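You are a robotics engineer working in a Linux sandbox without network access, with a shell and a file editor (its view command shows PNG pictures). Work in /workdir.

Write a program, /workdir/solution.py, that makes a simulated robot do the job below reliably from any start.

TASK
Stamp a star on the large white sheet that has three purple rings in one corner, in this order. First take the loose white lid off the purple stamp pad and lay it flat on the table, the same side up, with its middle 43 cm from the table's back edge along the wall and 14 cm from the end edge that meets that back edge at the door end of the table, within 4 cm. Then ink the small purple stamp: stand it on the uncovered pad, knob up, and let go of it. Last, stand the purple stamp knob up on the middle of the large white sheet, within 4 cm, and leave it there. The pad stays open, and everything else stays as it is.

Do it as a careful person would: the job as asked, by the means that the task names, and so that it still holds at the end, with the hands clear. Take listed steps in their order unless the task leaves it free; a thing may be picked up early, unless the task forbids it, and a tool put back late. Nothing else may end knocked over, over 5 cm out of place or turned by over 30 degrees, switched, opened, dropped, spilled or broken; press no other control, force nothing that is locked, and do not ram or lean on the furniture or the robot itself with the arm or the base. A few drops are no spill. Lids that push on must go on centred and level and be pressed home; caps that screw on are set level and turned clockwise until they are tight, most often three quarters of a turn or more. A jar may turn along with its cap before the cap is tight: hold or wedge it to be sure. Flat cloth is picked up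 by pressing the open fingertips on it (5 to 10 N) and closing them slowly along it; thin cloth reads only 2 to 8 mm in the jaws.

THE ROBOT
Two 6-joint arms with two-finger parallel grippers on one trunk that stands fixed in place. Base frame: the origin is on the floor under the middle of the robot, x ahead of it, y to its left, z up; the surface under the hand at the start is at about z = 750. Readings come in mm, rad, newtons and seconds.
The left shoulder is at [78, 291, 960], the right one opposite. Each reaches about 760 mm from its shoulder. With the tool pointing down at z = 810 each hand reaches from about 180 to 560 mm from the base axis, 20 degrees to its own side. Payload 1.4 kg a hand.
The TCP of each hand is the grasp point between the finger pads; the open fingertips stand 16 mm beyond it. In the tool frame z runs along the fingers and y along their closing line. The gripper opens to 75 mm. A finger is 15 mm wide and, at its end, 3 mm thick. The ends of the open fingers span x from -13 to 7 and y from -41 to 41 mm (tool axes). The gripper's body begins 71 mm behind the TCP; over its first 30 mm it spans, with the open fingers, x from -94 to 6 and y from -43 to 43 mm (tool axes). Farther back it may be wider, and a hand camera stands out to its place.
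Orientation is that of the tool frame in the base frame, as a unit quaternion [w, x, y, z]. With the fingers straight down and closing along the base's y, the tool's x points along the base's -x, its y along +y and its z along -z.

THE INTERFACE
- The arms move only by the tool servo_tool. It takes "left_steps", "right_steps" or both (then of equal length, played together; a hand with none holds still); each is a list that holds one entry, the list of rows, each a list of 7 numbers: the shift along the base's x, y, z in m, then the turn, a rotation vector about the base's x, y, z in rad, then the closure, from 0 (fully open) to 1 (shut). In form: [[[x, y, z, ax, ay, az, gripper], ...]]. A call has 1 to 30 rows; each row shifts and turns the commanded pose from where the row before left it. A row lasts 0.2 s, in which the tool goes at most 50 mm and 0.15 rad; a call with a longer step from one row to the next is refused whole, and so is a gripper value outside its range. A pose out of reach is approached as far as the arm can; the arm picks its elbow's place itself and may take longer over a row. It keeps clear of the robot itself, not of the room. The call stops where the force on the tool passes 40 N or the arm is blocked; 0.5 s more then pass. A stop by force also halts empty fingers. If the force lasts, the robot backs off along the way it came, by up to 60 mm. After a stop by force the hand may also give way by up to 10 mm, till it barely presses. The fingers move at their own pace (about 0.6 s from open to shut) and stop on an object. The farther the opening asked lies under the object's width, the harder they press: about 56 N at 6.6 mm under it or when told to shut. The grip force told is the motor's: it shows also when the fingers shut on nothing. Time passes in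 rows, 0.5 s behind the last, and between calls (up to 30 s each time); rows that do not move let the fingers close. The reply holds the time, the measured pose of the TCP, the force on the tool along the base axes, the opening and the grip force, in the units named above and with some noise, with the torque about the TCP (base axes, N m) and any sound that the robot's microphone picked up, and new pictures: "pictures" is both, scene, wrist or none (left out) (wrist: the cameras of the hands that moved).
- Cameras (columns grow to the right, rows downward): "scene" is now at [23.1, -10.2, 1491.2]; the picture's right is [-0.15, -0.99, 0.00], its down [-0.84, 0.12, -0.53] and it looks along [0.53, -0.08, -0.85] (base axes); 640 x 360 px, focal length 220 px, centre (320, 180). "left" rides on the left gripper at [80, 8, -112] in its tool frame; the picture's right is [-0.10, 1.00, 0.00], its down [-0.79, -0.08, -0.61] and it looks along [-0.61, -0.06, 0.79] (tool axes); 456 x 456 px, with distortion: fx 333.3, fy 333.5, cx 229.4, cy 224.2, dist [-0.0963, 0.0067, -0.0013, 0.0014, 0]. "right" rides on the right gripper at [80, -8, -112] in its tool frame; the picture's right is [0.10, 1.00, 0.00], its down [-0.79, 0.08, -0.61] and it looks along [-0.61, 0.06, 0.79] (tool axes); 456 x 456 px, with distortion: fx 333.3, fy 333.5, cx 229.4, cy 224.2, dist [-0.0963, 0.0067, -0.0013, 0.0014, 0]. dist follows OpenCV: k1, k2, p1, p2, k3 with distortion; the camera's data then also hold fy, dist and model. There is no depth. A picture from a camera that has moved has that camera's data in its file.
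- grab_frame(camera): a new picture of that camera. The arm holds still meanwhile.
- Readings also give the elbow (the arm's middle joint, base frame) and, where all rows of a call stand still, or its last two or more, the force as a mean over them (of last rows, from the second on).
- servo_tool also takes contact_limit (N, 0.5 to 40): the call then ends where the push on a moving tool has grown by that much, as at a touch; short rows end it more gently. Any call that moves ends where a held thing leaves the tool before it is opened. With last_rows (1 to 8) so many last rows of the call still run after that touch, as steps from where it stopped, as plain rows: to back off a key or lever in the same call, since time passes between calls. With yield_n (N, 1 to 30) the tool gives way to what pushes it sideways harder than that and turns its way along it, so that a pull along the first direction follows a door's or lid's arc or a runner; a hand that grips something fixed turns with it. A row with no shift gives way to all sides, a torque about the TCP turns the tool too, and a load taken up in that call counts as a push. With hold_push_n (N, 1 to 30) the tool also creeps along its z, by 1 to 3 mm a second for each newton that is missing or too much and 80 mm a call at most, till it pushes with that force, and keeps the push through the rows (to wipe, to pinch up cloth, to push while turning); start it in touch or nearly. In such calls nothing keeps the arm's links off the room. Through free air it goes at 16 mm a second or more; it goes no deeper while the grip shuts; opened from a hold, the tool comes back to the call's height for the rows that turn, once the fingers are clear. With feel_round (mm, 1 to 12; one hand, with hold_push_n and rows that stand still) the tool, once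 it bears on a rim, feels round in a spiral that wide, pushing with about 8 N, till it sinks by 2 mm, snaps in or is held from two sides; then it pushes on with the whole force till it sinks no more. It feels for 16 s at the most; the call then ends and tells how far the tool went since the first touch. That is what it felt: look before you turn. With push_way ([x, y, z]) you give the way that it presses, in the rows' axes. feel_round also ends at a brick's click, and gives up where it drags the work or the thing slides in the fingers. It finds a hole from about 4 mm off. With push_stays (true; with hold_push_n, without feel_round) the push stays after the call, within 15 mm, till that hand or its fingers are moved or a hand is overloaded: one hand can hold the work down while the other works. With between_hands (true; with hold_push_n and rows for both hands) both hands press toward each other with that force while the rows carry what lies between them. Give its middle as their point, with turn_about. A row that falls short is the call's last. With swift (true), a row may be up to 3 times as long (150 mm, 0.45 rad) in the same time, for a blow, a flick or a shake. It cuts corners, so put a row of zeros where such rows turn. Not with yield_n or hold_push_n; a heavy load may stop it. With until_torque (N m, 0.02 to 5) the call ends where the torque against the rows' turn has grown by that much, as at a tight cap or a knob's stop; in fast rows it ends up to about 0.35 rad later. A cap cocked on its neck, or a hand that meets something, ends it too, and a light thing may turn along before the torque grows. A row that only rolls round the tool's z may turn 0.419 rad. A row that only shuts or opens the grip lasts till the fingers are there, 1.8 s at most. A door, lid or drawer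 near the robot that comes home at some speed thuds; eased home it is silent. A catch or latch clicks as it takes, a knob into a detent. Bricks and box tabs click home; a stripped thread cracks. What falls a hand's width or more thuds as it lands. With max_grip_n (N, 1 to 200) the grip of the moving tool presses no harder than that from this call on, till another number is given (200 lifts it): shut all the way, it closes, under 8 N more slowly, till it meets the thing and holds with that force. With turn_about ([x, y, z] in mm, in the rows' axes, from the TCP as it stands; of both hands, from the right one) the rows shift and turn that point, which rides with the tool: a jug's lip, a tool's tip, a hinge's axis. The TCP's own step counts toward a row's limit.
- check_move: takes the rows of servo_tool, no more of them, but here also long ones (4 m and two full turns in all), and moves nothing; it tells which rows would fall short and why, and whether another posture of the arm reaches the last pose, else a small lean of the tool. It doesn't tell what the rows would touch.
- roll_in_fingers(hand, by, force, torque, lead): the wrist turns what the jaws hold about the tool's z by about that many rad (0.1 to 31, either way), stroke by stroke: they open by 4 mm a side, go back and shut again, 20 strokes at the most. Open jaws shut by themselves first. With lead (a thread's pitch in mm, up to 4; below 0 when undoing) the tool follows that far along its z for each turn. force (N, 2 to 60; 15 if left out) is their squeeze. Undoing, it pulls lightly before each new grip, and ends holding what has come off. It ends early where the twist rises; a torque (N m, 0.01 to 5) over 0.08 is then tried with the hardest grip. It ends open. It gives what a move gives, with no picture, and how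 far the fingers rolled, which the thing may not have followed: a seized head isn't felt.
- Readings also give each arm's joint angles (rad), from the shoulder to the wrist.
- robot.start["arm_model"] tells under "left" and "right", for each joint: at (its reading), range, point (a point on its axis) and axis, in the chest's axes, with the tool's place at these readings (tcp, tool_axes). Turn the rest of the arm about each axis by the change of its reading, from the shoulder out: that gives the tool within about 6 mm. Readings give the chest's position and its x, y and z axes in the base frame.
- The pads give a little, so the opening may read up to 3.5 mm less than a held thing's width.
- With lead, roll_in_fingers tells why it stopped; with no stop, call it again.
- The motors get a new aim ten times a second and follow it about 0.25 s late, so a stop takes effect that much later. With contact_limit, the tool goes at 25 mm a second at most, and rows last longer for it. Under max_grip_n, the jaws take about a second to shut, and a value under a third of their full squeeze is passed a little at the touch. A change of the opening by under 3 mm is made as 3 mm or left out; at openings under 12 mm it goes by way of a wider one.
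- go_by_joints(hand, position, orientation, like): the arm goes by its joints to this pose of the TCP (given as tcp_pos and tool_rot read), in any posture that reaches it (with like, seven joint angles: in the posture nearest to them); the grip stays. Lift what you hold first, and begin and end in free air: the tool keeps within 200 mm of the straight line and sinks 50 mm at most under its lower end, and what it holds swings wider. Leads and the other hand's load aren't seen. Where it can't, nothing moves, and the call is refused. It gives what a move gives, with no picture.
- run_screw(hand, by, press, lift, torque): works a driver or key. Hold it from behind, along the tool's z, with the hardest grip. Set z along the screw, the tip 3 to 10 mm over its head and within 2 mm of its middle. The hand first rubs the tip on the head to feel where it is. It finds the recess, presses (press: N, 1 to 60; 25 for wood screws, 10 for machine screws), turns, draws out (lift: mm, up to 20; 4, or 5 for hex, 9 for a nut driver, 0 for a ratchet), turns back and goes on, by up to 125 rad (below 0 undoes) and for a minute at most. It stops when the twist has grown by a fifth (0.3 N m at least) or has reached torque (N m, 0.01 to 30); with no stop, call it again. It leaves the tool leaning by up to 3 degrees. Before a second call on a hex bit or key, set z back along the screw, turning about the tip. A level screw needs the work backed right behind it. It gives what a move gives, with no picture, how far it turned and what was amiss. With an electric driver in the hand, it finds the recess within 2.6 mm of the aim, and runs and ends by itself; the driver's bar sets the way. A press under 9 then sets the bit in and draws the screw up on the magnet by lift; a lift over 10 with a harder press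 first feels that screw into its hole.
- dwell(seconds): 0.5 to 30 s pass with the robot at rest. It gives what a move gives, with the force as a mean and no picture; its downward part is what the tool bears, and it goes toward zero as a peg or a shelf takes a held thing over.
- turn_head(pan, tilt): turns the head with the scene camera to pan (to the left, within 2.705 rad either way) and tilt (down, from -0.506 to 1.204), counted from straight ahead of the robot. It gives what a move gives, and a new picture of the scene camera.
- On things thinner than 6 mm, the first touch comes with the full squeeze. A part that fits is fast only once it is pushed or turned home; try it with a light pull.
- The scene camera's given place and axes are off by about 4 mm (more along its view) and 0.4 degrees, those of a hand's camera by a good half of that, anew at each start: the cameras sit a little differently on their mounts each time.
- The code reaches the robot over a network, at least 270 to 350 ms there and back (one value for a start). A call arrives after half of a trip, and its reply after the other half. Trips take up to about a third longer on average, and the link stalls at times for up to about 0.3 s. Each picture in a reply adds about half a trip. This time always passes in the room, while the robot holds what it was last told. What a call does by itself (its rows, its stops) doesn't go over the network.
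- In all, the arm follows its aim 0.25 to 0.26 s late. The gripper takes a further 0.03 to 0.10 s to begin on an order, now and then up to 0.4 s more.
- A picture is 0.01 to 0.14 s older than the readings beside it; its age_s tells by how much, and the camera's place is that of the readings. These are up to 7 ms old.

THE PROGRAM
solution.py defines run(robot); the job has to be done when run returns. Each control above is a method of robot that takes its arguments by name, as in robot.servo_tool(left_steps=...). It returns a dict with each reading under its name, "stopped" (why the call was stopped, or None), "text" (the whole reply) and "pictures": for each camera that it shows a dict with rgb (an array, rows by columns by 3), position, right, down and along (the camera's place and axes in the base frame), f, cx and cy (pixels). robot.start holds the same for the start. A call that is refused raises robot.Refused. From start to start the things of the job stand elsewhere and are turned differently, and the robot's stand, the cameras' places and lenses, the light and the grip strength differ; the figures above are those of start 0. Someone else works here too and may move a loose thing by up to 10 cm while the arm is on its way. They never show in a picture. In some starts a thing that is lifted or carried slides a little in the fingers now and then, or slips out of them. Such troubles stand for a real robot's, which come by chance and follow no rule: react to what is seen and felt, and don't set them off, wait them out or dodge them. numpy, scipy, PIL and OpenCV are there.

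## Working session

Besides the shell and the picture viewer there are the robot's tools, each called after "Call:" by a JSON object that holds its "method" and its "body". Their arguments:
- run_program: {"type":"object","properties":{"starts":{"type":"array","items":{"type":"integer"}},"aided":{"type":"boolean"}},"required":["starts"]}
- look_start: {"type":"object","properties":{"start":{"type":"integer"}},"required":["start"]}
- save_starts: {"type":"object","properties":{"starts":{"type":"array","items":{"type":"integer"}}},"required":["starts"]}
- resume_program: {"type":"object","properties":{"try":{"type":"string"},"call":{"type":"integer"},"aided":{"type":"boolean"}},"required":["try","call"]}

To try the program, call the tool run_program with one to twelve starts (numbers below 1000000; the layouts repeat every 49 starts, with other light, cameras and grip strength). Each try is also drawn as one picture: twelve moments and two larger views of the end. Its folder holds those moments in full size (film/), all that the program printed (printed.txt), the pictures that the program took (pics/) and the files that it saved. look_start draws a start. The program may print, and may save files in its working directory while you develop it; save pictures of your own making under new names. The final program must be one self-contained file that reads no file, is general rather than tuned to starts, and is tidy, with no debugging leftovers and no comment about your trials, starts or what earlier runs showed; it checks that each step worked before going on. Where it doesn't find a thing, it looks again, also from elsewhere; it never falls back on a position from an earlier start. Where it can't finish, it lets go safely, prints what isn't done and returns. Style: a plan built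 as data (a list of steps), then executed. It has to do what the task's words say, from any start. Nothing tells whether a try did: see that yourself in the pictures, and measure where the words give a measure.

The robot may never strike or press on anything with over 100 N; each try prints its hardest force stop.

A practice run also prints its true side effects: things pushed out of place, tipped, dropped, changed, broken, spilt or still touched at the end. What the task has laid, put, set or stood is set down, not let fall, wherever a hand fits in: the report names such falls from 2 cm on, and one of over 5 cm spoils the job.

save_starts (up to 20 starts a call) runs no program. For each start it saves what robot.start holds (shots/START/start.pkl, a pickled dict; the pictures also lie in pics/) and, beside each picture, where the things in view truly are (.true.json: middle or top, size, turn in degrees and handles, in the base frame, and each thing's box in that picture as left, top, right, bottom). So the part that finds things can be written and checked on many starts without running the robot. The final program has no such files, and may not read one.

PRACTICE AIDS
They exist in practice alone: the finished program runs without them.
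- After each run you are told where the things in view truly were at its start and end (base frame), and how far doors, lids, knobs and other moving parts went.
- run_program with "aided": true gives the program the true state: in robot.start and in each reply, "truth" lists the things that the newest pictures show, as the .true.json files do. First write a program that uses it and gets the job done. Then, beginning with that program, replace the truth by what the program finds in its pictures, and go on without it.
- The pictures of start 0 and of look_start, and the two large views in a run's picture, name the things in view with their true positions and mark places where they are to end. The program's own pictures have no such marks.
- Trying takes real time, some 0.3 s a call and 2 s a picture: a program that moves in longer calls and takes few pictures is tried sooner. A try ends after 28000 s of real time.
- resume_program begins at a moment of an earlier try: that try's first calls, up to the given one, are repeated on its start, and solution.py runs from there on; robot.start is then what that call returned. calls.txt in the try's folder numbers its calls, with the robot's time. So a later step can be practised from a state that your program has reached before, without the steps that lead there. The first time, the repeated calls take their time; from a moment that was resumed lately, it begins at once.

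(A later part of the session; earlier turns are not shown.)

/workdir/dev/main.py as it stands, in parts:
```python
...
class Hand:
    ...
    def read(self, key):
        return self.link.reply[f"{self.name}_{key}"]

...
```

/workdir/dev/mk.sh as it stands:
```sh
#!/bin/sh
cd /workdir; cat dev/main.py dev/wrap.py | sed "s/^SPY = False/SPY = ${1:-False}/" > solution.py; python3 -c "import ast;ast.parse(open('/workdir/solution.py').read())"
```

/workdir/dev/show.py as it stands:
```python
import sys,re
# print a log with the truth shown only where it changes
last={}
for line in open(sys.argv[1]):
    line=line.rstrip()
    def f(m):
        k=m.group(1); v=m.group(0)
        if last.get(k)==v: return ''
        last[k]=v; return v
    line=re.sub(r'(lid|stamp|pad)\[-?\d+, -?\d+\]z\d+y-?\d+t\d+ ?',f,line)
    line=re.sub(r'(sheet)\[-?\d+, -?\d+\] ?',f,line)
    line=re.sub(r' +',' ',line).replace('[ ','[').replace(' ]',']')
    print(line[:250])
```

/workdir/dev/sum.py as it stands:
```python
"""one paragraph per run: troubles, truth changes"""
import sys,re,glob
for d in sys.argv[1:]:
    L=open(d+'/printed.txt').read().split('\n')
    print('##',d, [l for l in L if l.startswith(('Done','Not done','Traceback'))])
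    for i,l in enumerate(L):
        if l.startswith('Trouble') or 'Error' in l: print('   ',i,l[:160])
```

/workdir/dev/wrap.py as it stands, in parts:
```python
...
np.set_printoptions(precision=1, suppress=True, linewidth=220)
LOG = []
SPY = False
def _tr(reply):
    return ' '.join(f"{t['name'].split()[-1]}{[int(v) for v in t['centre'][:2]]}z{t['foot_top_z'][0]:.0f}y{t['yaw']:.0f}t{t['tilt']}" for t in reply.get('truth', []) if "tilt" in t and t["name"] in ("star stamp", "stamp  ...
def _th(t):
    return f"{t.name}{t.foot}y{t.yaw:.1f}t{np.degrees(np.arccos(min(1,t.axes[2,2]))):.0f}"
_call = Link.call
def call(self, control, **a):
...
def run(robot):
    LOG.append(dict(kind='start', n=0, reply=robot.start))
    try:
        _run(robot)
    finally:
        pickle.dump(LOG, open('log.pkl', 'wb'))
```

Call:
{"method": "run_program", "body": {"starts": [0,4,7,8,9,10], "aided": true}}

```text
start 0: the program ran to its end; ended at 225 s after 95 calls; force stops 0; side effects: none; picture: runs/015_start0/film.png
truly, at the start (base frame, mm): stamp pad lid middle [602.0, 84.0, 758.0], turned -19.0 degrees; door end table area top [357.0, 166.0, 750.0], turned -45.0 degrees; star stamp middle [540.0, -13.0, 763.0], turned 171.0 degrees; stamp pad middle [603.0, 85.0, 757.0], turned -19.0 degrees; stamped sheet middle [681.0, -154.0, 750.0], its own corners [[501.0, -184.0, 750.0], [649.0, -333.0, 750.0], [860.0, -124.0, 750.0], [712.0, 25.0, 750.0]], 100% lying open
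truly, at the end (base frame, mm): stamp pad lid middle [356.0, 169.0, 756.0], turned -45.0 degrees; door end table area top [357.0, 166.0, 750.0], turned -45.0 degrees; star stamp middle [672.0, -155.0, 764.0], turned 152.0 degrees; stamp pad middle [598.0, 88.0, 757.0], turned -19.0 degrees; stamped sheet middle [681.0, -154.0, 750.0], its own corners [[501.0, -184.0, 750.0], [649.0, -333.0, 750.0], [860.0, -124.0, 750.0], [713.0, 25.0, 750.0]], 100% lying open
785.4] F[ 2.9  0.8 -1.3] w12.0 g21.4 el1.14 cam804 lid[356, 169]z750y-45t0 stamp[674, -154]z757y152t1 pad[598, 88]z750y-19t0 sheet[681, -154]  
   stand at read z 779.1
  #85 t197.8 r d[ -2.8  -0.7 -14.7] at[ 671.6 -154.9  781.1] F[-4.6 -0.8  2.4] w12.0 g21.1 el1.14 cam800 lid[356, 169]z750y-45t0 stamp[673, -154]z753y152t2 pad[598, 88]z750y-19t0 sheet[681, -154]  
  #86 t200.6 r d[ 0.  0. -3.] at[ 670.9 -155.2  777.3] F[-6.5 -1.6  2. ] w38.2 g0.2 el1.14 cam797 lid[356, 169]z750y-45t0 stamp[672, -155]z750y152t0 pad[598, 88]z750y-19t0 sheet[681, -154]  
  #87 t203.2 r d[ 2.3  0.6 37. ] at[ 670.5 -156.4  795.7] F[ 0.3 -0.1 -2.8] w38.2 g0.2 el1.13 cam816 lid[356, 169]z750y-45t0 stamp[672, -155]z750y152t0 pad[598, 88]z750y-19t0 sheet[681, -154]  
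  #88 t205.9 r d[-26.2  -6.3  63.5] at[ 649.8 -162.   865.5] F[ 7.6  2.2 -1.1] w38.2 g0.0 el1.23 cam885 lid[356, 169]z750y-45t0 stamp[672, -155]z750y152t0 pad[598, 88]z750y-19t0 sheet[681, -154]  
  #89 t211.2 r d[-422.1 -362.4  139.8] at[ 226.2 -522.6 1011.9] F[-2.4  4.1 -2.7] w74.9 g0.1 el1.51 cam1122 lid[356, 169]z750y-45t0 stamp[672, -155]z750y152t0 pad[598, 88]z750y-19t0 sheet[681, -154]  
SURVEY #90 sheet[ 689.3 -147.6  750. ]y44.9t0 lid[362. 177. 750.]y-44.3t0 pad[606.5  96.5 750. ]y-18.3t0 stamp[ 680.  -147.8  750. ]y0.0t0 goal [367.3 170.9 750. ] | lid[356, 169]z750y-45t0 stamp[672, -155]z750y152t0 pad[598, 88]z750y-19t0 sheet[681, -154]
== inspect right None
  #91 t218.2 r d[ 328.5  342.3 -138.6] at[ 553.8 -184.8  877.3] F[-7.  -1.8 -0.4] w52.1 g0.0 el1.35 cam939 lid[356, 169]z750y-45t0 stamp[672, -155]z750y152t0 pad[598, 88]z750y-19t0 sheet[681, -154]  
LOOK #92 r err[-0.2  0.7  1.7 -6.7  1.9  4.5] tcp[ 561.2 -181.   876.4] sh1.00 | lid[356, 169]z750y-45t0 stamp[672, -155]z750y152t0 pad[598, 88]z750y-19t0 sheet[681, -154]
== sight right None
LOOK #93 r err[-0.2  0.8  1.8 -6.8  1.9  4.3] tcp[ 561.2 -181.   876.6] sh1.00 stamp[ 681.  -148.2  750. ]y-3.9t0q1.00 | lid[356, 169]z750y-45t0 stamp[672, -155]z750y152t0 pad[598, 88]z750y-19t0 sheet[681, -154]
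  #94 t224.3 r d[-331.2 -335.4  134.1] at[ 223.9 -515.8 1008.7] F[-2.4  4.  -2.8] w74.9 g0.1 el1.55 cam1119 lid[356, 169]z750y-45t0 stamp[672, -155]z750y152t0 pad[598, 88]z750y-19t0 sheet[681, -154]  
SURVEY #95 sheet[ 689.3 -147.6  750. ]y44.9t0 lid[361.9 177.  750. ]y-44.5t0 pad[606.1  96.4 750. ]y-18.8t0 stamp[ 679.9 -149.2  750. ]y0.0t0 goal [367.3 170.9 750. ] | lid[356, 169]z750y-45t0 stamp[672, -155]z750y152t0 pad[598, 88]z750y-19t0 sheet[681, -154]
Done.

start 4: the program ran to its end; ended at 230 s after 93 calls; force stops 0; side effects: none; picture: runs/015_start4/film.png
truly, at the start (base frame, mm): stamp pad lid middle [602.0, 84.0, 758.0], turned -19.0 degrees; door end table area top [357.0, 166.0, 750.0], turned -45.0 degrees; star stamp middle [562.0, -63.0, 763.0], turned 154.0 degrees; stamp pad middle [603.0, 85.0, 757.0], turned -19.0 degrees; stamped sheet middle [681.0, -154.0, 750.0], its own corners [[501.0, -184.0, 750.0], [649.0, -333.0, 750.0], [860.0, -124.0, 750.0], [712.0, 25.0, 750.0]], 100% lying open
truly, at the end (base frame, mm): stamp pad lid middle [364.0, 160.0, 756.0], turned -44.0 degrees; door end table area top [357.0, 166.0, 750.0], turned -45.0 degrees; star stamp middle [676.0, -156.0, 764.0], turned 144.0 degrees; stamp pad middle [601.0, 86.0, 757.0], turned -19.0 degrees; stamped sheet middle [681.0, -154.0, 750.0], its own corners [[501.0, -184.0, 750.0], [649.0, -333.0, 750.0], [860.0, -124.0, 750.0], [713.0, 25.0, 750.0]], 100% lying open
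 -2.5] at[ 674.3 -159.   787. ] F[-0.8 -0.   1.6] w11.8 g23.4 el1.14 cam805 lid[364, 160]z750y-44t0 stamp[675, -156]z757y145t1 pad[601, 86]z750y-19t0 sheet[681, -154]  
  #83 t201.2 r d[-0.3 -0.1 -3. ] at[ 674.8 -159.1  785.1] F[-0.   0.3  2.3] w11.8 g23.6 el1.14 cam803 lid[364, 160]z750y-44t0 stamp[676, -156]z755y145t1 pad[601, 86]z750y-19t0 sheet[681, -154]  
  #84 t204.1 r d[ 0.  0. -5.] at[ 674.5 -159.7  778.7] F[-5.3 -1.1  1.9] w37.8 g0.0 el1.14 cam797 lid[364, 160]z750y-44t0 stamp[676, -156]z750y144t0 pad[601, 86]z750y-19t0 sheet[681, -154]  
  #85 t206.8 r d[ 4.5  1.  38.8] at[ 674.3 -160.9  796.5] F[ 0.8  1.  -2.8] w37.8 g0.1 el1.12 cam815 lid[364, 160]z750y-44t0 stamp[676, -156]z750y144t0 pad[601, 86]z750y-19t0 sheet[681, -154]  
  #86 t209.6 r d[-25.5  -5.9  63.5] at[ 653.4 -165.8  866.4] F[ 6.   1.8 -1.1] w37.8 g0.0 el1.23 cam884 lid[364, 160]z750y-44t0 stamp[676, -156]z750y144t0 pad[601, 86]z750y-19t0 sheet[681, -154]  
  #87 t215.0 r d[-421.7 -364.7  131.3] at[ 233.1 -528.  1004. ] F[-2.3  4.  -2.9] w74.9 g0.2 el1.50 cam1114 lid[364, 160]z750y-44t0 stamp[676, -156]z750y144t0 pad[601, 86]z750y-19t0 sheet[681, -154]  
SURVEY #88 sheet[ 676.6 -153.8  750. ]y44.7t0 lid[358.8 161.6 750. ]y-44.1t0 pad[598.   87.4 750. ]y-19.7t0 stamp[ 667.7 -154.6  750. ]y0.0t0 goal [354.5 162.6 750. ] | lid[364, 160]z750y-44t0 stamp[676, -156]z750y144t0 pad[601, 86]z750y-19t0 sheet[681, -154]
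== inspect right None
  #89 t222.8 r d[ 321.1  343.  -134.7] at[ 549.1 -190.7  871.5] F[-7.1 -1.9 -0.3] w51.8 g0.0 el1.40 cam933 lid[364, 160]z750y-44t0 stamp[676, -156]z750y144t0 pad[601, 86]z750y-19t0 sheet[681, -154]  
LOOK #90 r err[ 0.8  0.9  2.1  5.9 -0.1 -1.6] tcp[ 543.4 -192.4  870.2] sh1.00 | lid[364, 160]z750y-44t0 stamp[676, -156]z750y144t0 pad[601, 86]z750y-19t0 sheet[681, -154]
== sight right None
LOOK #91 r err[ 0.7  0.9  2.1  6.  -0.2 -1.7] tcp[ 543.3 -192.5  870.2] sh1.00 stamp[ 671.9 -155.7  750. ]y-5.6t0q1.00 | lid[364, 160]z750y-44t0 stamp[676, -156]z750y144t0 pad[601, 86]z750y-19t0 sheet[681, -154]
  #92 t228.9 r d[-316.5 -336.8  133.9] at[ 238.2 -524.2 1004.7] F[-2.9  4.2 -2.9] w74.9 g0.1 el1.51 cam1114 lid[364, 160]z750y-44t0 stamp[676, -156]z750y144t0 pad[601, 86]z750y-19t0 sheet[681, -154]  
SURVEY #93 sheet[ 676.6 -153.8  750. ]y44.7t0 lid[358.8 161.7 750. ]y-44.1t0 pad[598.   87.4 750. ]y-19.3t0 stamp[ 667.6 -154.9  750. ]y0.0t0 goal [354.5 162.6 750. ] | lid[364, 160]z750y-44t0 stamp[676, -156]z750y144t0 pad[601, 86]z750y-19t0 sheet[681, -154]
Done.

start 7: the program ran to its end; ended at 243 s after 102 calls; force stops 0; side effects: none; picture: runs/015_start7/film.png
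truly, at the start (base frame, mm): stamp pad lid middle [602.0, 84.0, 758.0], turned -19.0 degrees; door end table area top [357.0, 166.0, 750.0], turned -45.0 degrees; star stamp middle [545.0, -84.0, 763.0], turned 169.0 degrees; stamp pad middle [603.0, 85.0, 757.0], turned -19.0 degrees; stamped sheet middle [681.0, -154.0, 750.0], its own corners [[501.0, -184.0, 750.0], [649.0, -333.0, 750.0], [860.0, -124.0, 750.0], [712.0, 25.0, 750.0]], 100% lying open
truly, at the end (base frame, mm): stamp pad lid middle [359.0, 169.0, 756.0], turned -44.0 degrees; door end table area top [357.0, 166.0, 750.0], turned -45.0 degrees; star stamp middle [673.0, -156.0, 764.0], turned 162.0 degrees; stamp pad middle [601.0, 85.0, 757.0], turned -18.0 degrees; stamped sheet middle [681.0, -154.0, 750.0], its own corners [[501.0, -184.0, 750.0], [649.0, -333.0, 750.0], [860.0, -124.0, 750.0], [712.0, 25.0, 750.0]], 100% lying open
.2] F[1.6 0.7 1. ] w12.0 g21.4 el1.15 cam818 lid[359, 169]z750y-44t0 stamp[674, -154]z760y162t2 pad[601, 85]z750y-18t0 sheet[681, -154]  
   stand at read z 793.4
  #92 t215.2 r d[ 0.4  0.1 -5. ] at[ 669.7 -153.5  795.1] F[-4.3 -1.   1.4] w12.0 g20.6 el1.15 cam814 lid[359, 169]z750y-44t0 stamp[674, -155]z755y162t2 pad[601, 85]z750y-18t0 sheet[681, -154]  
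  #93 t218.0 r d[ 0.   0.  -2.7] at[ 669.6 -153.5  791.8] F[-7.  -1.6  1.5] w38.1 g0.0 el1.15 cam811 lid[359, 169]z750y-44t0 stamp[673, -156]z750y162t0 pad[601, 85]z750y-18t0 sheet[681, -154]  
  #94 t220.4 r d[ 3.4  0.8 29.5] at[ 668.5 -153.8  800.3] F[ 0.7  0.2 -2.4] w38.1 g0.1 el1.14 cam821 lid[359, 169]z750y-44t0 stamp[673, -156]z750y162t0 pad[601, 85]z750y-18t0 sheet[681, -154]  
  #95 t223.3 r d[-25.5  -6.   65.7] at[ 648.2 -158.3  874.9] F[ 5.3  1.6 -1.3] w38.1 g0.2 el1.23 cam894 lid[359, 169]z750y-44t0 stamp[673, -156]z750y162t0 pad[601, 85]z750y-18t0 sheet[681, -154]  
  #96 t228.5 r d[-414.6 -360.9  138.8] at[ 233.1 -516.1 1020.2] F[-3.2  4.5 -3.5] w75.0 g0.0 el1.50 cam1127 lid[359, 169]z750y-44t0 stamp[673, -156]z750y162t0 pad[601, 85]z750y-18t0 sheet[681, -154]  
SURVEY #97 sheet[ 690.  -151.8  750. ]y44.5t0 lid[369.3 170.9 750. ]y-44.2t0 pad[611.5  87.3 750. ]y-18.1t0 stamp[ 679.9 -151.1  750. ]y0.0t0 goal [370.1 161.7 750. ] | lid[359, 169]z750y-44t0 stamp[673, -156]z750y162t0 pad[601, 85]z750y-18t0 sheet[681, -154]
== inspect right None
  #98 t236.2 r d[ 317.9  341.2 -139.7] at[ 548.1 -179.3  883.1] F[-7.1 -1.9 -0.6] w51.9 g0.0 el1.41 cam941 lid[359, 169]z750y-44t0 stamp[673, -156]z750y162t0 pad[601, 85]z750y-18t0 sheet[681, -154]  
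LOOK #99 r err[ 0.7  2.5 -2.3 -6.  -4.2  8.7] tcp[ 558.3 -181.5  878.4] sh1.00 | lid[359, 169]z750y-44t0 stamp[673, -156]z750y162t0 pad[601, 85]z750y-18t0 sheet[681, -154]
== sight right None
LOOK #100 r err[ 0.6  2.6 -2.3 -6.2 -4.2  8.6] tcp[ 558.3 -181.6  878.6] sh1.00 stamp[ 682.9 -153.   750. ]y-4.6t0q0.98 | lid[359, 169]z750y-44t0 stamp[673, -156]z750y162t0 pad[601, 85]z750y-18t0 sheet[681, -154]
  #101 t242.3 r d[-319.9 -336.2  132.4] at[ 229.6 -512.5 1012.4] F[-1.3  2.  -1.6] w75.0 g0.0 el1.56 cam1119 lid[359, 169]z750y-44t0 stamp[673, -156]z750y162t0 pad[601, 85]z750y-18t0 sheet[681, -154]  
SURVEY #102 sheet[ 690.  -151.8  750. ]y44.5t0 lid[369.3 170.9 750. ]y-44.2t0 pad[611.6  87.4 750. ]y-18.1t0 stamp[ 679.7 -151.   750. ]y0.0t0 goal [370.1 161.7 750. ] | lid[359, 169]z750y-44t0 stamp[673, -156]z750y162t0 pad[601, 85]z750y-18t0 sheet[681, -154]
Done.

start 8: the program ran to its end; ended at 269 s after 110 calls; force stops 0; side effects: none; picture: runs/015_start8/film.png
truly, at the start (base frame, mm): stamp pad lid middle [602.0, 84.0, 758.0], turned -19.0 degrees; door end table area top [357.0, 166.0, 750.0], turned -45.0 degrees; star stamp middle [570.0, -28.0, 763.0], turned -170.0 degrees; stamp pad middle [603.0, 85.0, 757.0], turned -19.0 degrees; stamped sheet middle [681.0, -154.0, 750.0], its own corners [[501.0, -184.0, 750.0], [649.0, -333.0, 750.0], [860.0, -124.0, 750.0], [712.0, 25.0, 750.0]], 100% lying open
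truly, at the end (base frame, mm): stamp pad lid middle [361.0, 162.0, 756.0], turned -44.0 degrees; door end table area top [357.0, 166.0, 750.0], turned -45.0 degrees; star stamp middle [675.0, -157.0, 764.0], turned 173.0 degrees; stamp pad middle [602.0, 85.0, 757.0], turned -18.0 degrees; stamped sheet middle [682.0, -153.0, 750.0], its own corners [[503.0, -182.0, 750.0], [650.0, -332.0, 750.0], [861.0, -123.0, 750.0], [714.0, 26.0, 750.0]], 100% lying open
t[ 673.4 -152.9  799.3] F[-0.4  0.3  1.9] w11.9 g24.9 el1.16 cam815 lid[361, 162]z750y-44t0 stamp[676, -156]z758y171t1 pad[602, 85]z750y-18t0 sheet[681, -154]  
  #100 t240.3 r d[-0.4 -0.1 -4. ] at[ 670.6 -153.7  791.5] F[-6.8 -1.4  1.6] w11.9 g25.3 el1.16 cam809 lid[361, 162]z750y-44t0 stamp[673, -157]z750y171t2 pad[602, 85]z750y-18t0 sheet[682, -153]  
  #101 t243.2 r d[0. 0. 0.] at[ 672.  -153.5  792.5] F[-1.  -0.1  1.2] w37.8 g0.0 el1.16 cam809 lid[361, 162]z750y-44t0 stamp[675, -157]z750y173t0 pad[602, 85]z750y-18t0 sheet[682, -153]  
  #102 t245.6 r d[ 3.3  0.8 32.3] at[ 668.9 -154.4  803.9] F[ 0.7  0.3 -3. ] w37.8 g0.2 el1.14 cam823 lid[361, 162]z750y-44t0 stamp[675, -157]z750y173t0 pad[602, 85]z750y-18t0 sheet[682, -153]  
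  #103 t248.5 r d[-26.4  -6.1  65.7] at[ 648.9 -159.4  877.4] F[ 8.3  2.2 -1.1] w37.8 g0.2 el1.22 cam896 lid[361, 162]z750y-44t0 stamp[675, -157]z750y173t0 pad[602, 85]z750y-18t0 sheet[682, -153]  
  #104 t253.7 r d[-406.5 -369.   126.7] at[ 241.8 -527.8 1010. ] F[-2.6  4.3 -3.3] w74.9 g0.0 el1.49 cam1116 lid[361, 162]z750y-44t0 stamp[675, -157]z750y173t0 pad[602, 85]z750y-18t0 sheet[682, -153]  
SURVEY #105 sheet[ 679.5 -155.9  750. ]y44.4t0 lid[359.6 159.1 750. ]y-44.3t0 pad[601.4  82.1 750. ]y-17.4t0 stamp[ 669.6 -159.7  750. ]y0.0t0 goal [358.7 157.6 750. ] | lid[361, 162]z750y-44t0 stamp[675, -157]z750y173t0 pad[602, 85]z750y-18t0 sheet[682, -153]
== inspect right None
  #106 t261.3 r d[ 311.7  350.7 -131.5] at[ 553.3 -182.2  880.7] F[-7.3 -2.1 -0.8] w51.8 g0.0 el1.41 cam937 lid[361, 162]z750y-44t0 stamp[675, -157]z750y173t0 pad[602, 85]z750y-18t0 sheet[682, -153]  
LOOK #107 r err[-0.2  3.6  0.7  8.8 -8.1  5.1] tcp[ 550.3 -191.3  871.9] sh1.00 | lid[361, 162]z750y-44t0 stamp[675, -157]z750y173t0 pad[602, 85]z750y-18t0 sheet[682, -153]
== sight right None
LOOK #108 r err[-0.2  3.7  0.7  8.8 -8.2  5. ] tcp[ 550.2 -191.4  872. ] sh1.00 stamp[ 672.1 -160.1  750. ]y-5.3t0q0.98 | lid[361, 162]z750y-44t0 stamp[675, -157]z750y173t0 pad[602, 85]z750y-18t0 sheet[682, -153]
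  #109 t267.7 r d[-313.  -342.6  131.6] at[ 240.3 -519.8 1009.9] F[-2.9  4.1 -3.1] w74.9 g0.0 el1.53 cam1116 lid[361, 162]z750y-44t0 stamp[675, -157]z750y173t0 pad[602, 85]z750y-18t0 sheet[682, -153]  
SURVEY #110 sheet[ 679.5 -155.9  750. ]y44.5t0 lid[359.6 159.1 750. ]y-44.4t0 pad[601.5  82.2 750. ]y-17.3t0 stamp[ 669.4 -159.7  750. ]y0.0t0 goal [358.7 157.6 750. ] | lid[361, 162]z750y-44t0 stamp[675, -157]z750y173t0 pad[602, 85]z750y-18t0 sheet[682, -153]
Done.

start 9: the program ran to its end; ended at 235 s after 99 calls; force stops 0; side effects: none; picture: runs/015_start9/film.png
truly, at the start (base frame, mm): stamp pad lid middle [602.0, 84.0, 758.0], turned -19.0 degrees; door end table area top [357.0, 166.0, 750.0], turned -45.0 degrees; star stamp middle [571.0, -13.0, 763.0], turned -104.0 degrees; stamp pad middle [603.0, 85.0, 757.0], turned -19.0 degrees; stamped sheet middle [681.0, -154.0, 750.0], its own corners [[501.0, -184.0, 750.0], [649.0, -333.0, 750.0], [860.0, -124.0, 750.0], [712.0, 25.0, 750.0]], 100% lying open
truly, at the end (base frame, mm): stamp pad lid middle [360.0, 165.0, 756.0], turned -43.0 degrees; door end table area top [357.0, 166.0, 750.0], turned -45.0 degrees; star stamp middle [677.0, -157.0, 764.0], turned -119.0 degrees; stamp pad middle [600.0, 87.0, 757.0], turned -17.0 degrees; stamped sheet middle [681.0, -154.0, 750.0], its own corners [[501.0, -184.0, 750.0], [649.0, -333.0, 750.0], [860.0, -124.0, 750.0], [712.0, 25.0, 750.0]], 100% lying open
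 -1.6] w12.0 g21.4 el1.07 cam801 lid[360, 165]z750y-43t0 stamp[677, -157]z756y-119t1 pad[600, 87]z750y-17t0 sheet[681, -154]  
   stand at read z 773.6
  #89 t207.4 r d[ -3.1  -0.7 -14.9] at[ 676.9 -161.8  777.7] F[-1.2 -0.3  1. ] w12.0 g22.2 el1.08 cam799 lid[360, 165]z750y-43t0 stamp[676, -157]z755y-119t1 pad[600, 87]z750y-17t0 sheet[681, -154]  
  #90 t210.2 r d[ 0.   0.  -5.1] at[ 678.7 -161.4  775.4] F[-4.7 -0.8  1.7] w37.8 g0.1 el1.08 cam796 lid[360, 165]z750y-43t0 stamp[677, -157]z750y-119t0 pad[600, 87]z750y-17t0 sheet[681, -154]  
  #91 t212.7 r d[ 3.9  0.8 30. ] at[ 676.5 -161.4  785.8] F[-1.6 -0.4 -2.5] w37.8 g0.1 el1.07 cam808 lid[360, 165]z750y-43t0 stamp[677, -157]z750y-119t0 pad[600, 87]z750y-17t0 sheet[681, -154]  
  #92 t215.5 r d[-26.2  -6.   62.3] at[ 656.9 -166.2  854.3] F[ 7.3  1.9 -1. ] w37.8 g0.1 el1.20 cam874 lid[360, 165]z750y-43t0 stamp[677, -157]z750y-119t0 pad[600, 87]z750y-17t0 sheet[681, -154]  
  #93 t220.7 r d[-432.3 -354.3  139.1] at[ 222.6 -520.1 1000.4] F[-2.4  4.2 -2.8] w75.0 g0.0 el1.52 cam1115 lid[360, 165]z750y-43t0 stamp[677, -157]z750y-119t0 pad[600, 87]z750y-17t0 sheet[681, -154]  
SURVEY #94 sheet[ 686.8 -156.2  750. ]y44.8t0 lid[363.1 163.5 750. ]y-42.9t0 pad[605.6  86.2 750. ]y-16.5t0 stamp[ 681.3 -157.9  750. ]y0.0t0 goal [364.3 158.7 750. ] | lid[360, 165]z750y-43t0 stamp[677, -157]z750y-119t0 pad[600, 87]z750y-17t0 sheet[681, -154]
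== inspect right None
  #95 t228.2 r d[ 332.7  331.7 -138.8] at[ 552.8 -189.7  865.7] F[-6.8 -1.4 -0.7] w51.9 g0.0 el1.27 cam935 lid[360, 165]z750y-43t0 stamp[677, -157]z750y-119t0 pad[600, 87]z750y-17t0 sheet[681, -154]  
LOOK #96 r err[ 1.4 -2.7 -0.  -5.8 -1.7 -2.4] tcp[ 557.4 -190.6  870.3] sh1.00 | lid[360, 165]z750y-43t0 stamp[677, -157]z750y-119t0 pad[600, 87]z750y-17t0 sheet[681, -154]
== sight right None
LOOK #97 r err[ 1.4 -2.7 -0.  -5.9 -1.8 -2.5] tcp[ 557.4 -190.6  870.4] sh1.00 stamp[ 683.6 -159.4  750. ]y-3.8t0q1.00 | lid[360, 165]z750y-43t0 stamp[677, -157]z750y-119t0 pad[600, 87]z750y-17t0 sheet[681, -154]
  #98 t234.4 r d[-327.9 -326.   139.2] at[ 228.4 -513.6 1000.9] F[-2.9  3.9 -2.8] w75.0 g0.1 el1.52 cam1116 lid[360, 165]z750y-43t0 stamp[677, -157]z750y-119t0 pad[600, 87]z750y-17t0 sheet[681, -154]  
SURVEY #99 sheet[ 686.7 -156.2  750. ]y44.8t0 lid[363.1 163.5 750. ]y-42.9t0 pad[605.5  86.2 750. ]y-16.3t0 stamp[ 680.3 -157.4  750. ]y0.0t0 goal [364.3 158.7 750. ] | lid[360, 165]z750y-43t0 stamp[677, -157]z750y-119t0 pad[600, 87]z750y-17t0 sheet[681, -154]
Done.

start 10: the program ran to its end; ended at 298 s after 129 calls; force stops 0; side effects: none; picture: runs/015_start10/film.png
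truly, at the start (base frame, mm): stamp pad lid middle [602.0, 84.0, 758.0], turned -19.0 degrees; door end table area top [357.0, 166.0, 750.0], turned -45.0 degrees; star stamp middle [578.0, -20.0, 763.0], turned -125.0 degrees; stamp pad middle [603.0, 85.0, 757.0], turned -19.0 degrees; stamped sheet middle [681.0, -154.0, 750.0], its own corners [[501.0, -184.0, 750.0], [649.0, -333.0, 750.0], [860.0, -124.0, 750.0], [712.0, 25.0, 750.0]], 100% lying open
truly, at the end (base frame, mm): stamp pad lid middle [363.0, 158.0, 756.0], turned -40.0 degrees; door end table area top [357.0, 166.0, 750.0], turned -45.0 degrees; star stamp middle [677.0, -155.0, 764.0], turned -130.0 degrees; stamp pad middle [603.0, 83.0, 757.0], turned -18.0 degrees; stamped sheet middle [681.0, -154.0, 750.0], its own corners [[501.0, -184.0, 750.0], [649.0, -333.0, 750.0], [860.0, -124.0, 750.0], [712.0, 25.0, 750.0]], 100% lying open
.6 -155.3  797.5] F[-0.8 -0.1  1.4] w12.0 g21.2 el1.18 cam811 lid[363, 158]z750y-40t0 stamp[678, -155]z760y-130t1 pad[603, 83]z750y-18t0 sheet[681, -154]  
  #119 t271.4 r d[ 1.1  0.3 -1.1] at[ 673.5 -155.6  793.1] F[-3.9 -0.8  2.2] w12.0 g22.4 el1.18 cam807 lid[363, 158]z750y-40t0 stamp[676, -155]z756y-130t1 pad[603, 83]z750y-18t0 sheet[681, -154]  
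  #120 t274.2 r d[ 0.   0.  -4.5] at[ 675.1 -154.7  790.3] F[-1.  -0.1  1.7] w38.0 g0.0 el1.18 cam804 lid[363, 158]z750y-40t0 stamp[677, -155]z750y-130t0 pad[603, 83]z750y-18t0 sheet[681, -154]  
  #121 t276.5 r d[ 3.1  0.7 32.2] at[ 673.1 -155.7  800.2] F[ 0.  -0.1 -2.6] w38.0 g0.1 el1.17 cam815 lid[363, 158]z750y-40t0 stamp[677, -155]z750y-130t0 pad[603, 83]z750y-18t0 sheet[681, -154]  
  #122 t279.3 r d[-26.2  -6.3  66.1] at[ 653.2 -159.8  876.1] F[ 8.1  1.9 -0.8] w38.0 g0.1 el1.25 cam890 lid[363, 158]z750y-40t0 stamp[677, -155]z750y-130t0 pad[603, 83]z750y-18t0 sheet[681, -154]  
  #123 t284.5 r d[-422.2 -370.5  129.8] at[ 228.7 -529.5 1010.5] F[-2.6  4.  -3.2] w75.0 g0.1 el1.49 cam1120 lid[363, 158]z750y-40t0 stamp[677, -155]z750y-130t0 pad[603, 83]z750y-18t0 sheet[681, -154]  
SURVEY #124 sheet[ 683.1 -148.8  750. ]y45.0t0 lid[362.4 162.7 750. ]y-39.6t0 pad[604.4  89.7 750. ]y-15.8t0 stamp[ 676.8 -147.7  750. ]y0.0t0 goal [359.3 167.  750. ] | lid[363, 158]z750y-40t0 stamp[677, -155]z750y-130t0 pad[603, 83]z750y-18t0 sheet[681, -154]
== inspect right None
  #125 t291.4 r d[ 326.4  349.6 -134.8] at[ 552.3 -181.8  876.6] F[-7.  -1.6 -0.8] w52.1 g0.1 el1.37 cam936 lid[363, 158]z750y-40t0 stamp[677, -155]z750y-130t0 pad[603, 83]z750y-18t0 sheet[681, -154]  
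LOOK #126 r err[1.6 2.2 1.7 0.3 1.  5.4] tcp[ 554.3 -180.2  871.8] sh1.00 | lid[363, 158]z750y-40t0 stamp[677, -155]z750y-130t0 pad[603, 83]z750y-18t0 sheet[681, -154]
== sight right None
LOOK #127 r err[1.6 2.2 1.7 0.2 1.  5.2] tcp[ 554.3 -180.2  871.9] sh1.00 stamp[ 680.  -149.5  750. ]y-5.7t0q1.00 | lid[363, 158]z750y-40t0 stamp[677, -155]z750y-130t0 pad[603, 83]z750y-18t0 sheet[681, -154]
  #128 t297.2 r d[-323.6 -341.9  136.1] at[ 230.1 -523.  1014. ] F[-2.6  3.7 -2.7] w75.0 g0.0 el1.50 cam1122 lid[363, 158]z750y-40t0 stamp[677, -155]z750y-130t0 pad[603, 83]z750y-18t0 sheet[681, -154]  
SURVEY #129 sheet[ 683.1 -148.8  750. ]y45.0t0 lid[362.5 162.7 750. ]y-39.6t0 pad[604.3  89.6 750. ]y-17.6t0 stamp[ 676.8 -148.   750. ]y0.0t0 goal [359.3 167.  750. ] | lid[363, 158]z750y-40t0 stamp[677, -155]z750y-130t0 pad[603, 83]z750y-18t0 sheet[681, -154]
Done.
```

```bash
cd /workdir; python3 - <<'E'
w=open('dev/wrap.py').read()
w=w.replace("LOG = []\n","""LOG = []
import builtins
TEXT = []
def print(*a):
    line = ' '.join(map(str, a)); TEXT.append(line)
    if line.startswith(('Trouble', 'Done', 'Not done')): builtins.print(line)
""",1)
w=w.replace("        pickle.dump(LOG, open('log.pkl', 'wb'))","        pickle.dump(LOG, open('log.pkl', 'wb')); open('log.txt', 'w').write('\\n'.join(TEXT) + '\\n')")
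open('dev/wrap.py','w').write(w)
E
python3 dev/sum.py runs/015*; python3 dev/show.py runs/015_start10/printed.txt | cut -c1-200 | sed -n 1,75p
```

```text
## runs/015_start0 ['Done.']
## runs/015_start10 ['Done.']
    29 Trouble at 'lay the lid on the table': the lid slipped out of the fingers
    84 Trouble at 'stand the stamp on the pad': the stamp is not where it was seen
## runs/015_start4 ['Done.']
## runs/015_start7 ['Done.']
## runs/015_start8 ['Done.']
    52 Trouble at 'stand the stamp on the pad': the stamp is not where it was seen
    101 Trouble at 'stand the stamp on the sheet': the stamp is not where it was seen
## runs/015_start9 ['Done.']
 #1 t4.3 l d[-56.8 354.3 -21.2] at[226.7 519.1 1001.8] F[-2.7 -3.9 -2.6] w75.0 g0.0 el1.54 cam1113 lid[602, 84]z752y-19t0 stamp[578, -20]z750y-125t0 pad[603, 85]z750y-19t0 sheet[681, -154]
 #2 t8.6 r d[-140.8 -391.5 68.5] at[228.4 -520.1 1002.3] F[-2.7 4.2 -3.1] w75.0 g0.0 el1.54 cam1113 
SURVEY #4 sheet[682.6 -149.2 750.]y45.0t0 lid[604.3 90.8 752.3]y-18.4t0 stamp[575.9 -15.1 750.]y0.0t0 pad[604.3 90.8 750.]y-18.4t0 goal [359.3 167. 750.] | 
== inspect left None
 #5 t16.9 l d[256.9 -384. -131.7] at[484.2 138.6 870.4] F[-3.8 1.8 0.1] w75.0 g0.0 el1.66 cam934 
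LOOK #6 l err[0.9 -4.3 -1.4 -3.2 -0. -7.7] tcp[483.6 138.9 878.7] sh1.00 | 
== orient_lid left None
 lid lid[602.4 87.8 752.3]y-18.3t0 flat
== sight left None
LOOK #8 l err[0.6 -4.4 -1.5 -1.6 -1.6 -9.6] tcp[480.9 138.2 879.7] sh1.00 lid[602.3 87.8 752.3]y-18.2t0q0.98 | 
== approach left None
 #9 t22.9 l d[75.7 -36.8 -63.1] at[562.3 101.2 811.2] F[-7.9 4.5 0.] w75.0 g0.0 el1.07 cam880 
LOOK #10 l err[1.1 -4.2 -2.3 1.2 -1.2 -8.1] tcp[557.7 100.6 818.1] sh1.00 lid[601. 86.7 752.3]y-17.9t0q0.96 | 
 #11 t26.1 l d[-2.4 -1. -28.9] at[562.5 99.6 785.3] F[-0.4 0.5 1.2] w75.0 g0.0 el1.08 cam855 
LOOK #12 l err[1.2 -4.3 -2.6 2.6 -1.3 -8.4] tcp[556.6 99. 791.9] sh0.96 lid[599.1 86.6 752.3]y-17.7t0q0.95 | 
 #13 t29.2 l d[-2.7 0.2 -21.4] at[559.6 100.7 761.1] F[-2.5 1.7 1.7] w75.0 g0.0 el1.10 cam833 
 #14 t31.2 l d[2.3 -2.1 9.6] at[559.6 100. 761.2] F[5.6 -1.8 -1.2] w75.0 g0.1 el1.11 cam832 
 #15 t33.2 l d[0.4 -0.4 3.9] at[559.3 99.4 761.9] F[5.1 -1.6 -2.] w75.0 g0.2 el1.12 cam832 
 #16 t35.2 l d[1.7 -0.2 4.3] at[559.9 99.1 766.7] F[7. -2.6 -2.] w75.0 g0.1 el1.13 cam836 
LOOK #17 l err[1.2 -4.1 -2.5 2.8 -0.9 -8.4] tcp[553.8 98.9 773.2] sh0.86 lid[599.2 87. 752.3]y-17.8t0q0.94 | 
== take left 28
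 #18 t38.9 l d[0. 0. 0.] at[559.5 99.1 766.7] F[-0.4 0.4 -0.4] w64.4 g15.1 el1.12 cam837 lid[603, 83]z752y-18t0 pad[603, 84]z750y-18t0 
 #19 t41.5 l d[1.5 -0.7 24.1] at[559.6 99.3 787.] F[-0.7 0.9 -2.1] w64.4 g15.3 el1.10 cam857 lid[603, 83]z772y-18t0 
== check_pad_stayed left 28
LOOK #20 l err[1.2 -3.8 -2.7 1.6 -1.8 -7.8] tcp[554.7 98.1 793.4] sh0.95 pad[601.8 86.6 750.]y-17.4t0q0.92 lid[600.8 85.9 772.6]y-16.9t1q0.87 | 
== carry left 28
 #21 t45.4 l d[-57.7 26.8 -1.8] at[508.9 121. 790.6] F[-2. 0.5 -0.9] w44.5 g0.0 el1.53 cam860 lid[574, 96]z750y-24t8 sheet[681, -154] stopped in row 7 (left hand): the held thing left the tool; the co
 #22 t47.8 l d[0. 0. 0.] at[508.7 120.6 790.6] F[-0.3 -0.2 0.] w75.0 g0.1 el1.53 cam860 sheet[681, -154]
 #23 t50.5 l d[-25.5 10.4 60.4] at[485.9 130.1 846.9] F[4.1 -1.7 -0.9] w75.0 g0.0 el1.58 cam918 
Trouble at 'lay the lid on the table': the lid slipped out of the fingers
 #24 t55.3 l d[-257.3 394. 144.] at[226.7 523. 995.3] F[-2.7 -3.7 -2.6] w75.0 g0.0 el1.49 cam1112 
SURVEY #26 sheet[681.6 -149.5 750.]y45.1t0 lid[579.4 101.2 752.3]y-21.9t0 stamp[573.8 -14.4 750.]y0.0t0 pad[579.4 101.2 750.]y-21.9t0 goal [359.3 167. 750.] | 
== inspect left None
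 #27 t64.0 l d[236.2 -376.9 -132.8] at[460.5 150.1 863.5] F[-4.6 2. -0.] w75.0 g0.0 el1.70 cam937 
LOOK #28 l err[0.6 -4.4 -1.8 -0.7 -2.4 -7.9] tcp[457.3 148.5 870.9] sh1.00 | 
== orient_lid left None
 lid lid[572.7 100.3 758.1]y-23.0t7 propped
== sight left None
LOOK #30 l err[0.7 -4.4 -1.8 -0.7 -2.3 -7.8] tcp[457.4 148.6 870.9] sh1.00 lid[573. 100.2 757.9]y-23.1t7q0.98 | 
== approach left None
 #31 t69.7 l d[72.5 -32. -52.3] at[535.5 116.6 814.9] F[-6.3 3.2 0.3] w75.0 g0.0 el1.33 cam884 
LOOK #32 l err[1.1 -4.2 -2. 0.1 -1.1 -7.7] tcp[532. 116.2 821.8] sh1.00 lid[573.2 99.2 757.2]y-23.0t7q0.95 | 
 #33 t72.9 l d[-2.9 -0.4 -29.9] at[535.8 115.1 789.3] F[0.7 0.4 2.2] w75.0 g0.1 el1.36 cam858 
 #34 t74.9 l d[-1.2 0.7 -2.2] at[533.8 115.8 783.5] F[-1.7 1.3 0.9] w75.0 g0.1 el1.36 cam854 
LOOK #35 l err[1.2 -4.1 -2.1 -0. -0.8 -7.8] tcp[530.5 115.5 790.7] sh0.97 lid[572.9 99.4 757.5]y-23.1t8q0.93 | 
 #36 t78.0 l d[-2.5 1. -22.6] at[532.3 115.9 763.1] F[0.5 0. 1.9] w75.0 g0.0 el1.38 cam834 
 #37 t80.0 l d[3. -0.8 9.6] at[531.6 116.7 761.8] F[1.3 -0.1 -1.2] w75.0 g0.0 el1.39 cam833 
 #38 t81.9 l d[-0.6 0.2 3.4] at[529.3 117. 760.8] F[0.5 0.3 -1.7] w75.0 g0.1 el1.39 cam832 
 #39 t83.9 l d[4.4 -1.2 5.7] at[532.1 115.6 765.5] F[3.5 -1.1 -2.3] w75.0 g0.0 el1.39 cam836 
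LOOK #40 l err[1.2 -4.1 -2. 0.2 -1. -7.7] tcp[528.6 115.2 772.4] sh1.00 lid[573.2 99.3 757.3]y-23.2t8q0.94 | 
== take left 28
 #41 t87.6 l d[0. 0. 0.] at[532.4 115.6 765.8] F[1.3 -0.5 -0.4] w64.1 g14.7 el1.39 cam836 lid[573, 97]z750y-21t9 
 #42 t90.0 l d[0.2 -0.1 15.3] at[532.4 115.7 779.7] F[-0.6 0.4 -2.1] w64.1 g14.6 el1.37 cam850 lid[573, 97]z764y-21t8 
== check_pad_stayed left 28
== carry left 28
 #43 t92.9 l d[-68.6 28.1 -1.1] at[466. 143. 784.7] F[4.7 -2.7 -1.5] w63.7 g12.3 el1.82 cam855 lid[506, 117]z770y-27t9 
 #44 t95.9 l d[-69.1 27.2 -2.2] at[397.4 169.6 783.4] F[3.3 -2.1 -1.3] w63.7 g12.4 el2.20 cam852 lid[434, 138]z769y-34t10 
 #45 t98.9 l d[-68.6 27. -0.4] at[327.4 197.8 784.2] F[3.1 -1.9 -1.9] w63.7 g12.5 el2.52 cam853 lid[361, 161]z770y-41t10 
== set_down left 28
 #46 t101.3 l d[-4.1 0.7 -19.6] at[326. 197. 767.9] F[-1.1 1.2 1.2] w63.7 g12.8 el2.54 cam837 lid[361, 162]z753y-41t10 
 stand at read z 758.5
 #47 t103.0 l d[-2.6 1. -3.7] at[324.2 197.8 764.5] F[0. 0.3 2.] w63.7 g13.0 el2.54 cam834 lid[359, 162]z750y-41t10 
 #48 t104.8 l d[1.7 -0.6 -1.6] at[324.2 197.9 763.9] F[-1.4 0.9 4.] w63.7 g12.5 el2.54 cam834 lid[359, 162]z750y-41t9 
 #49 t106.6 l d[-0. 0. -2.] at[326.5 197.1 762.2] F[-0.1 0.2 3.7] w63.6 g12.4 el2.55 cam831 lid[361, 161]z750y-41t2 
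 #50 t109.3 l d[0. 0. -4.6] at[328.5 196.1 759.5] F[-1.2 0.5 5.] w74.6 g0.0 el2.55 cam827 lid[363, 158]z750y-40t0 
 #51 t112.1 l d[5.5 -2. 39.9] at[326.9 196.9 791.2] F[0.3 0.3 -2.9] w74.6 g0.1 el2.52 cam859 
 #52 t114.9 l d[-26.4 10.2 59.7] at[302. 206.8 850.8] F[-0.2 0.7 -2.9] w74.6 g0.0 el2.50 cam920 
 #53 t120.2 l d[-72.1 314.4 142.1] at[231.3 516.9 996.1] F[-2.6 -4.6 -2.8] w74.6 g0.1 el1.50 cam1112 
SURVEY #54 sheet[681.6 -149.5 750.]y45.1t0 lid[362. 162.1 750.]y-39.5t0 pad[602.7 89.5 750.]y-19.0t0 stamp[573.8 -14.4 750.]y0.0t0 goal [359.3 167. 750.] | 
SURVEY #55 sheet[681.6 -149.5 750.]y45.1t0 lid[362. 162.1 750.]y-39.5t0 pad[602.9 89.6 750.]y-18.9t0 stamp[573.9 -14.3 750.]y0.0t0 goal [359.3 167. 750.] | 
== inspect left None
 #56 t130.2 l d[265. -497.4 -135.] at[497.1 23.6 864.8] F[-7.2 5.3 -1.6] w53.7 g0.1 el1.14 cam936 
LOOK #57 l err[0.7 -4.2 -1.7 -2. -3.8 -6.4] tcp[494.3 20.7 871.4] sh1.00 | 
== sight left None
LOOK #58 l err[0.7 -4.3 -1.8 -2.1 -3.9 -6.1] tcp[494.4 20.4 871.1] sh1.00 stamp[579.2 -16.7 750.]y-0.0t0q1.00 | 
```

```bash
cd /workdir; python3 dev/show.py runs/015_start8/printed.txt | cut -c1-190 | sed -n '42,56p;78,106p'; echo; python3 dev/show.py runs/015_start10/printed.txt | cut -c1-190 | sed -n '76,90p'
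```

```text
== inspect left None
 #34 t85.8 l d[257.7 -516. -132.1] at[491.8 13.2 876.1] F[-7.3 5.1 -1.] w51.5 g0.1 el1.30 cam935 
LOOK #35 l err[-0.6 1.6 -1.2 2.8 0.4 3.1] tcp[491.2 14.1 872.] sh1.00 | 
== sight left None
LOOK #36 l err[-0.6 1.5 -1.2 2.8 0.4 3.7] tcp[491.5 13.8 871.5] sh1.00 stamp[569.1 -32.5 750.]y0.2t0q0.93 | 
== approach left None
 #37 t90.2 l d[77.7 -43.6 -44.4] at[568. -33.5 834.3] F[-9.2 5.9 -0.1] w51.5 g0.0 el0.95 cam874 stamp[609, 25]z750y-171t0 
LOOK #38 l err[-0.2 1.7 -1. 5. -2.4 3.3] tcp[565.1 -34.4 828.6] sh1.00 stamp[569.1 -32.5 750.]y0.2t0q0.00 | 
LOOK #39 l err[-0.2 1.7 -1. 5. -2.4 3.3] tcp[565.1 -34.4 828.6] stamp[569.1 -32.5 750.]y0.2t0q0.00 | 
 #40 t94.5 l d[0. 0. 0.] at[569.4 -34.2 834.4] F[-2.1 0.9 0.5] w39.6 g0.1 el0.95 cam873 
 #41 t97.0 l d[-18.3 12.1 41.3] at[548.8 -21.4 862.7] F[7.3 -4.7 -0.2] w39.6 g0.1 el1.10 cam903 
Trouble at 'stand the stamp on the pad': the stamp is not where it was seen
 #42 t102.6 l d[-317.3 546.9 140.8] at[234.2 525. 1010.2] F[-2.5 -3.7 -2.8] w74.5 g0.1 el1.50 cam1118 
SURVEY #44 sheet[677.2 -158.3 750.]y44.3t0 lid[359.7 158.3 750.]y-44.4t0 pad[602.2 80.8 750.]y-16.6t0 stamp[603.3 20.4 750.]y0.0t0 goal [358.7 157.6 750.] | 
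== inspect left None
 stand at read z 799.1
 #60 t141.7 l d[-1. 0.4 -5.] at[586.7 87.2 810.5] F[1. -0.4 1.4] w12.2 g21.6 el1.41 cam844 stamp[588, 87]z777y-167t1 
 #61 t143.6 l d[0.5 -0.2 -2.6] at[587.4 87.1 810.3] F[-0.2 0. 1.6] w12.2 g21.9 el1.41 cam843 stamp[589, 87]z776y-167t1 
 #62 t145.4 l d[-0.1 0. -2.9] at[587.1 86.8 808.2] F[0. -0.2 2.1] w12.2 g22.1 el1.42 cam841 stamp[589, 87]z774y-167t1 
 #63 t147.3 l d[-0.6 0.2 -3.2] at[586.8 87. 804.3] F[1. -0.7 1.8] w12.2 g22.1 el1.42 cam837 stamp[588, 87]z770y-167t1 
 #64 t149.1 l d[-0. 0. -3.2] at[587.3 86.6 801.8] F[0.3 -0.6 2.5] w12.2 g21.7 el1.42 cam834 stamp[589, 87]z768y-167t1 
 #65 t152.0 l d[0. 0. -3.7] at[586.6 87.3 796.8] F[-2.2 0.5 1.7] w38.2 g0.1 el1.43 cam830 stamp[588, 87]z762y-167t0 
 #66 t154.8 l d[-20.7 8.6 78.7] at[566.8 95.7 864.] F[5.5 -2.9 -1.] w38.2 g0.1 el1.48 cam897 
 #67 t160.1 l d[-336. 433.3 138.4] at[229.4 528.8 1007.1] F[-2.1 -3.2 -2.1] w74.9 g0.0 el1.50 cam1117 
SURVEY #68 sheet[677.2 -158.3 750.]y44.3t0 lid[359.7 158.3 750.]y-44.5t0 pad[601.9 80.2 750.]y-18.3t0 stamp[583.4 83.3 762.5]y0.0t0 goal [358.7 157.6 750.] | 
== inspect left None
 #69 t167.1 l d[268.1 -447.2 -125.] at[496.6 85.3 885.] F[-6. 3.1 -0.7] w52.2 g0.1 el1.47 cam946 
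LOOK #70 l err[-0.5 1.5 -1.2 2.2 -1.3 1.9] tcp[495.1 84.6 882.2] sh1.00 | 
== sight left None
LOOK #71 l err[-0.4 1.4 -1.2 2.2 -1.3 3.] tcp[495.6 84.4 881.3] sh1.00 stamp[587.6 82.6 762.5]y0.5t0q0.81 pad[602.3 79.1 750.]y-18.2t0q0.98 | 
 #72 t173.8 l d[-266.8 441.1 124.8] at[231.6 521.9 1006.8] F[-2.3 -4. -2.5] w74.9 g0.0 el1.53 cam1116 
SURVEY #73 sheet[677.2 -158.3 750.]y44.3t0 lid[359.7 158.3 750.]y-44.5t0 pad[601.9 80.1 750.]y-18.5t0 stamp[583.4 83.2 762.5]y0.0t0 goal [358.7 157.6 750.] | 
== inspect right None
 #74 t181.9 r d[265.1 480.4 -125.5] at[495.7 -42.9 878.4] F[-7.3 -4.4 -0.8] w51.8 g0.2 el1.34 cam941 
LOOK #75 r err[0.8 4.5 1.1 5.5 -9.5 6.8] tcp[498.9 -52. 869.8] sh1.00 | 
== sight right None
LOOK #76 r err[0.3 4.4 1.2 6.9 -9.8 2.8] tcp[496.4 -53.8 872.6] sh1.00 stamp[579.5 72.9 762.5]y0.4t0q0.42 pad[604.4 83.4 750.]y-19.0t0q1.00 | 
LOOK #77 r err[0.3 4.4 1.2 6.9 -9.8 2.8] tcp[496.4 -53.8 872.6] stamp[557.5 61.8 762.5]y1.1t0q0.45 | 
 #78 t186.4 r d[0. 0. 0.] at[496.4 -42. 879.] F[-5.1 -3.1 -0.6] w38.2 g0.1 el1.33 cam941 
Trouble at 'stand the stamp on the sheet': the stamp is not where it was seen
 #79 t191.4 r d[-253.1 -476.6 132.6] at[243.5 -515.2 1009.9] F[-2.6 3.7 -3.3] w74.9 g0.0 el1.56 cam1113 
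SURVEY #81 sheet[678.3 -157.4 750.]y44.3t0 lid[359.6 159.1 750.]y-44.4t0 pad[602.1 81.2 750.]y-18.2t0 stamp[584.4 83. 762.5]y0.0t0 goal [358.7 157.6 750.] | 
== inspect right None
 #82 t200.8 r d[252.6 485.4 -126.5] at[497.2 -34.9 887.9] F[-5.7 -3.8 -0.8] w51.8 g0.0 el1.40 cam941 

== approach left None
 #59 t134.3 l d[85.6 -34. -44.5] at[579.8 -11.5 821.2] F[-9.8 5.2 0.5] w53.7 g0.1 el0.99 cam861 
LOOK #60 l err[0.5 -4.1 -1.2 -2.9 -4.1 -10.6] tcp[573.9 -13. 831.2] sh1.00 stamp[579.4 -16.6 750.]y0.4t0q0.99 | 
 #61 t137.6 l d[0.9 -1.1 -31.9] at[584.6 -15.3 793.5] F[1. -0.8 1.4] w53.7 g0.1 el1.01 cam830 stamp[517, -34]z750y-121t0 
 #62 t139.8 l d[-0.3 1. 10.1] at[580.2 -12.6 788.3] F[0.3 -0.4 -1.1] w53.7 g0.1 el1.03 cam828 
LOOK #63 l err[0.4 -4.1 -1.2 -2.8 -4.2 -10.5] tcp[574.2 -14.1 798.2] sh1.00 stamp[579.4 -16.6 750.]y0.4t0q0.00 | 
LOOK #64 l err[0.4 -4.1 -1.2 -2.8 -4.2 -10.5] tcp[574.2 -14.1 798.2] stamp[579.4 -16.6 750.]y0.4t0q0.00 | 
 #65 t143.9 l d[0. 0. 0.] at[580.4 -12.7 789.6] F[0.5 -0.8 -1.] w38.7 g0.0 el1.02 cam829 
 #66 t146.7 l d[-22. 13.4 58.4] at[561.8 0. 848.1] F[6.9 -4.2 -1.1] w38.7 g0.0 el1.15 cam887 
Trouble at 'stand the stamp on the pad': the stamp is not where it was seen
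 #67 t152.2 l d[-336.2 521.4 140.4] at[226. 521.2 995.2] F[-2.7 -4.2 -2.6] w74.8 g0.0 el1.50 cam1112 
SURVEY #69 sheet[683.1 -148.8 750.]y45.0t0 lid[362.5 162.7 750.]y-39.6t0 pad[603.6 91.3 750.]y-17.1t0 stamp[513. -28.8 750.]y0.0t0 goal [359.3 167. 750.] | 
== inspect left None
 #70 t161.7 l d[228.7 -502.7 -138.9] at[447.9 21.5 859.5] F[-5.4 4.1 -0.2] w53.7 g0.1 el1.41 cam933 
LOOK #71 l err[0.9 -4.2 -1.5 -3.9 -2.6 -5.9] tcp[447.4 18.5 866.4] sh1.00 | 
```

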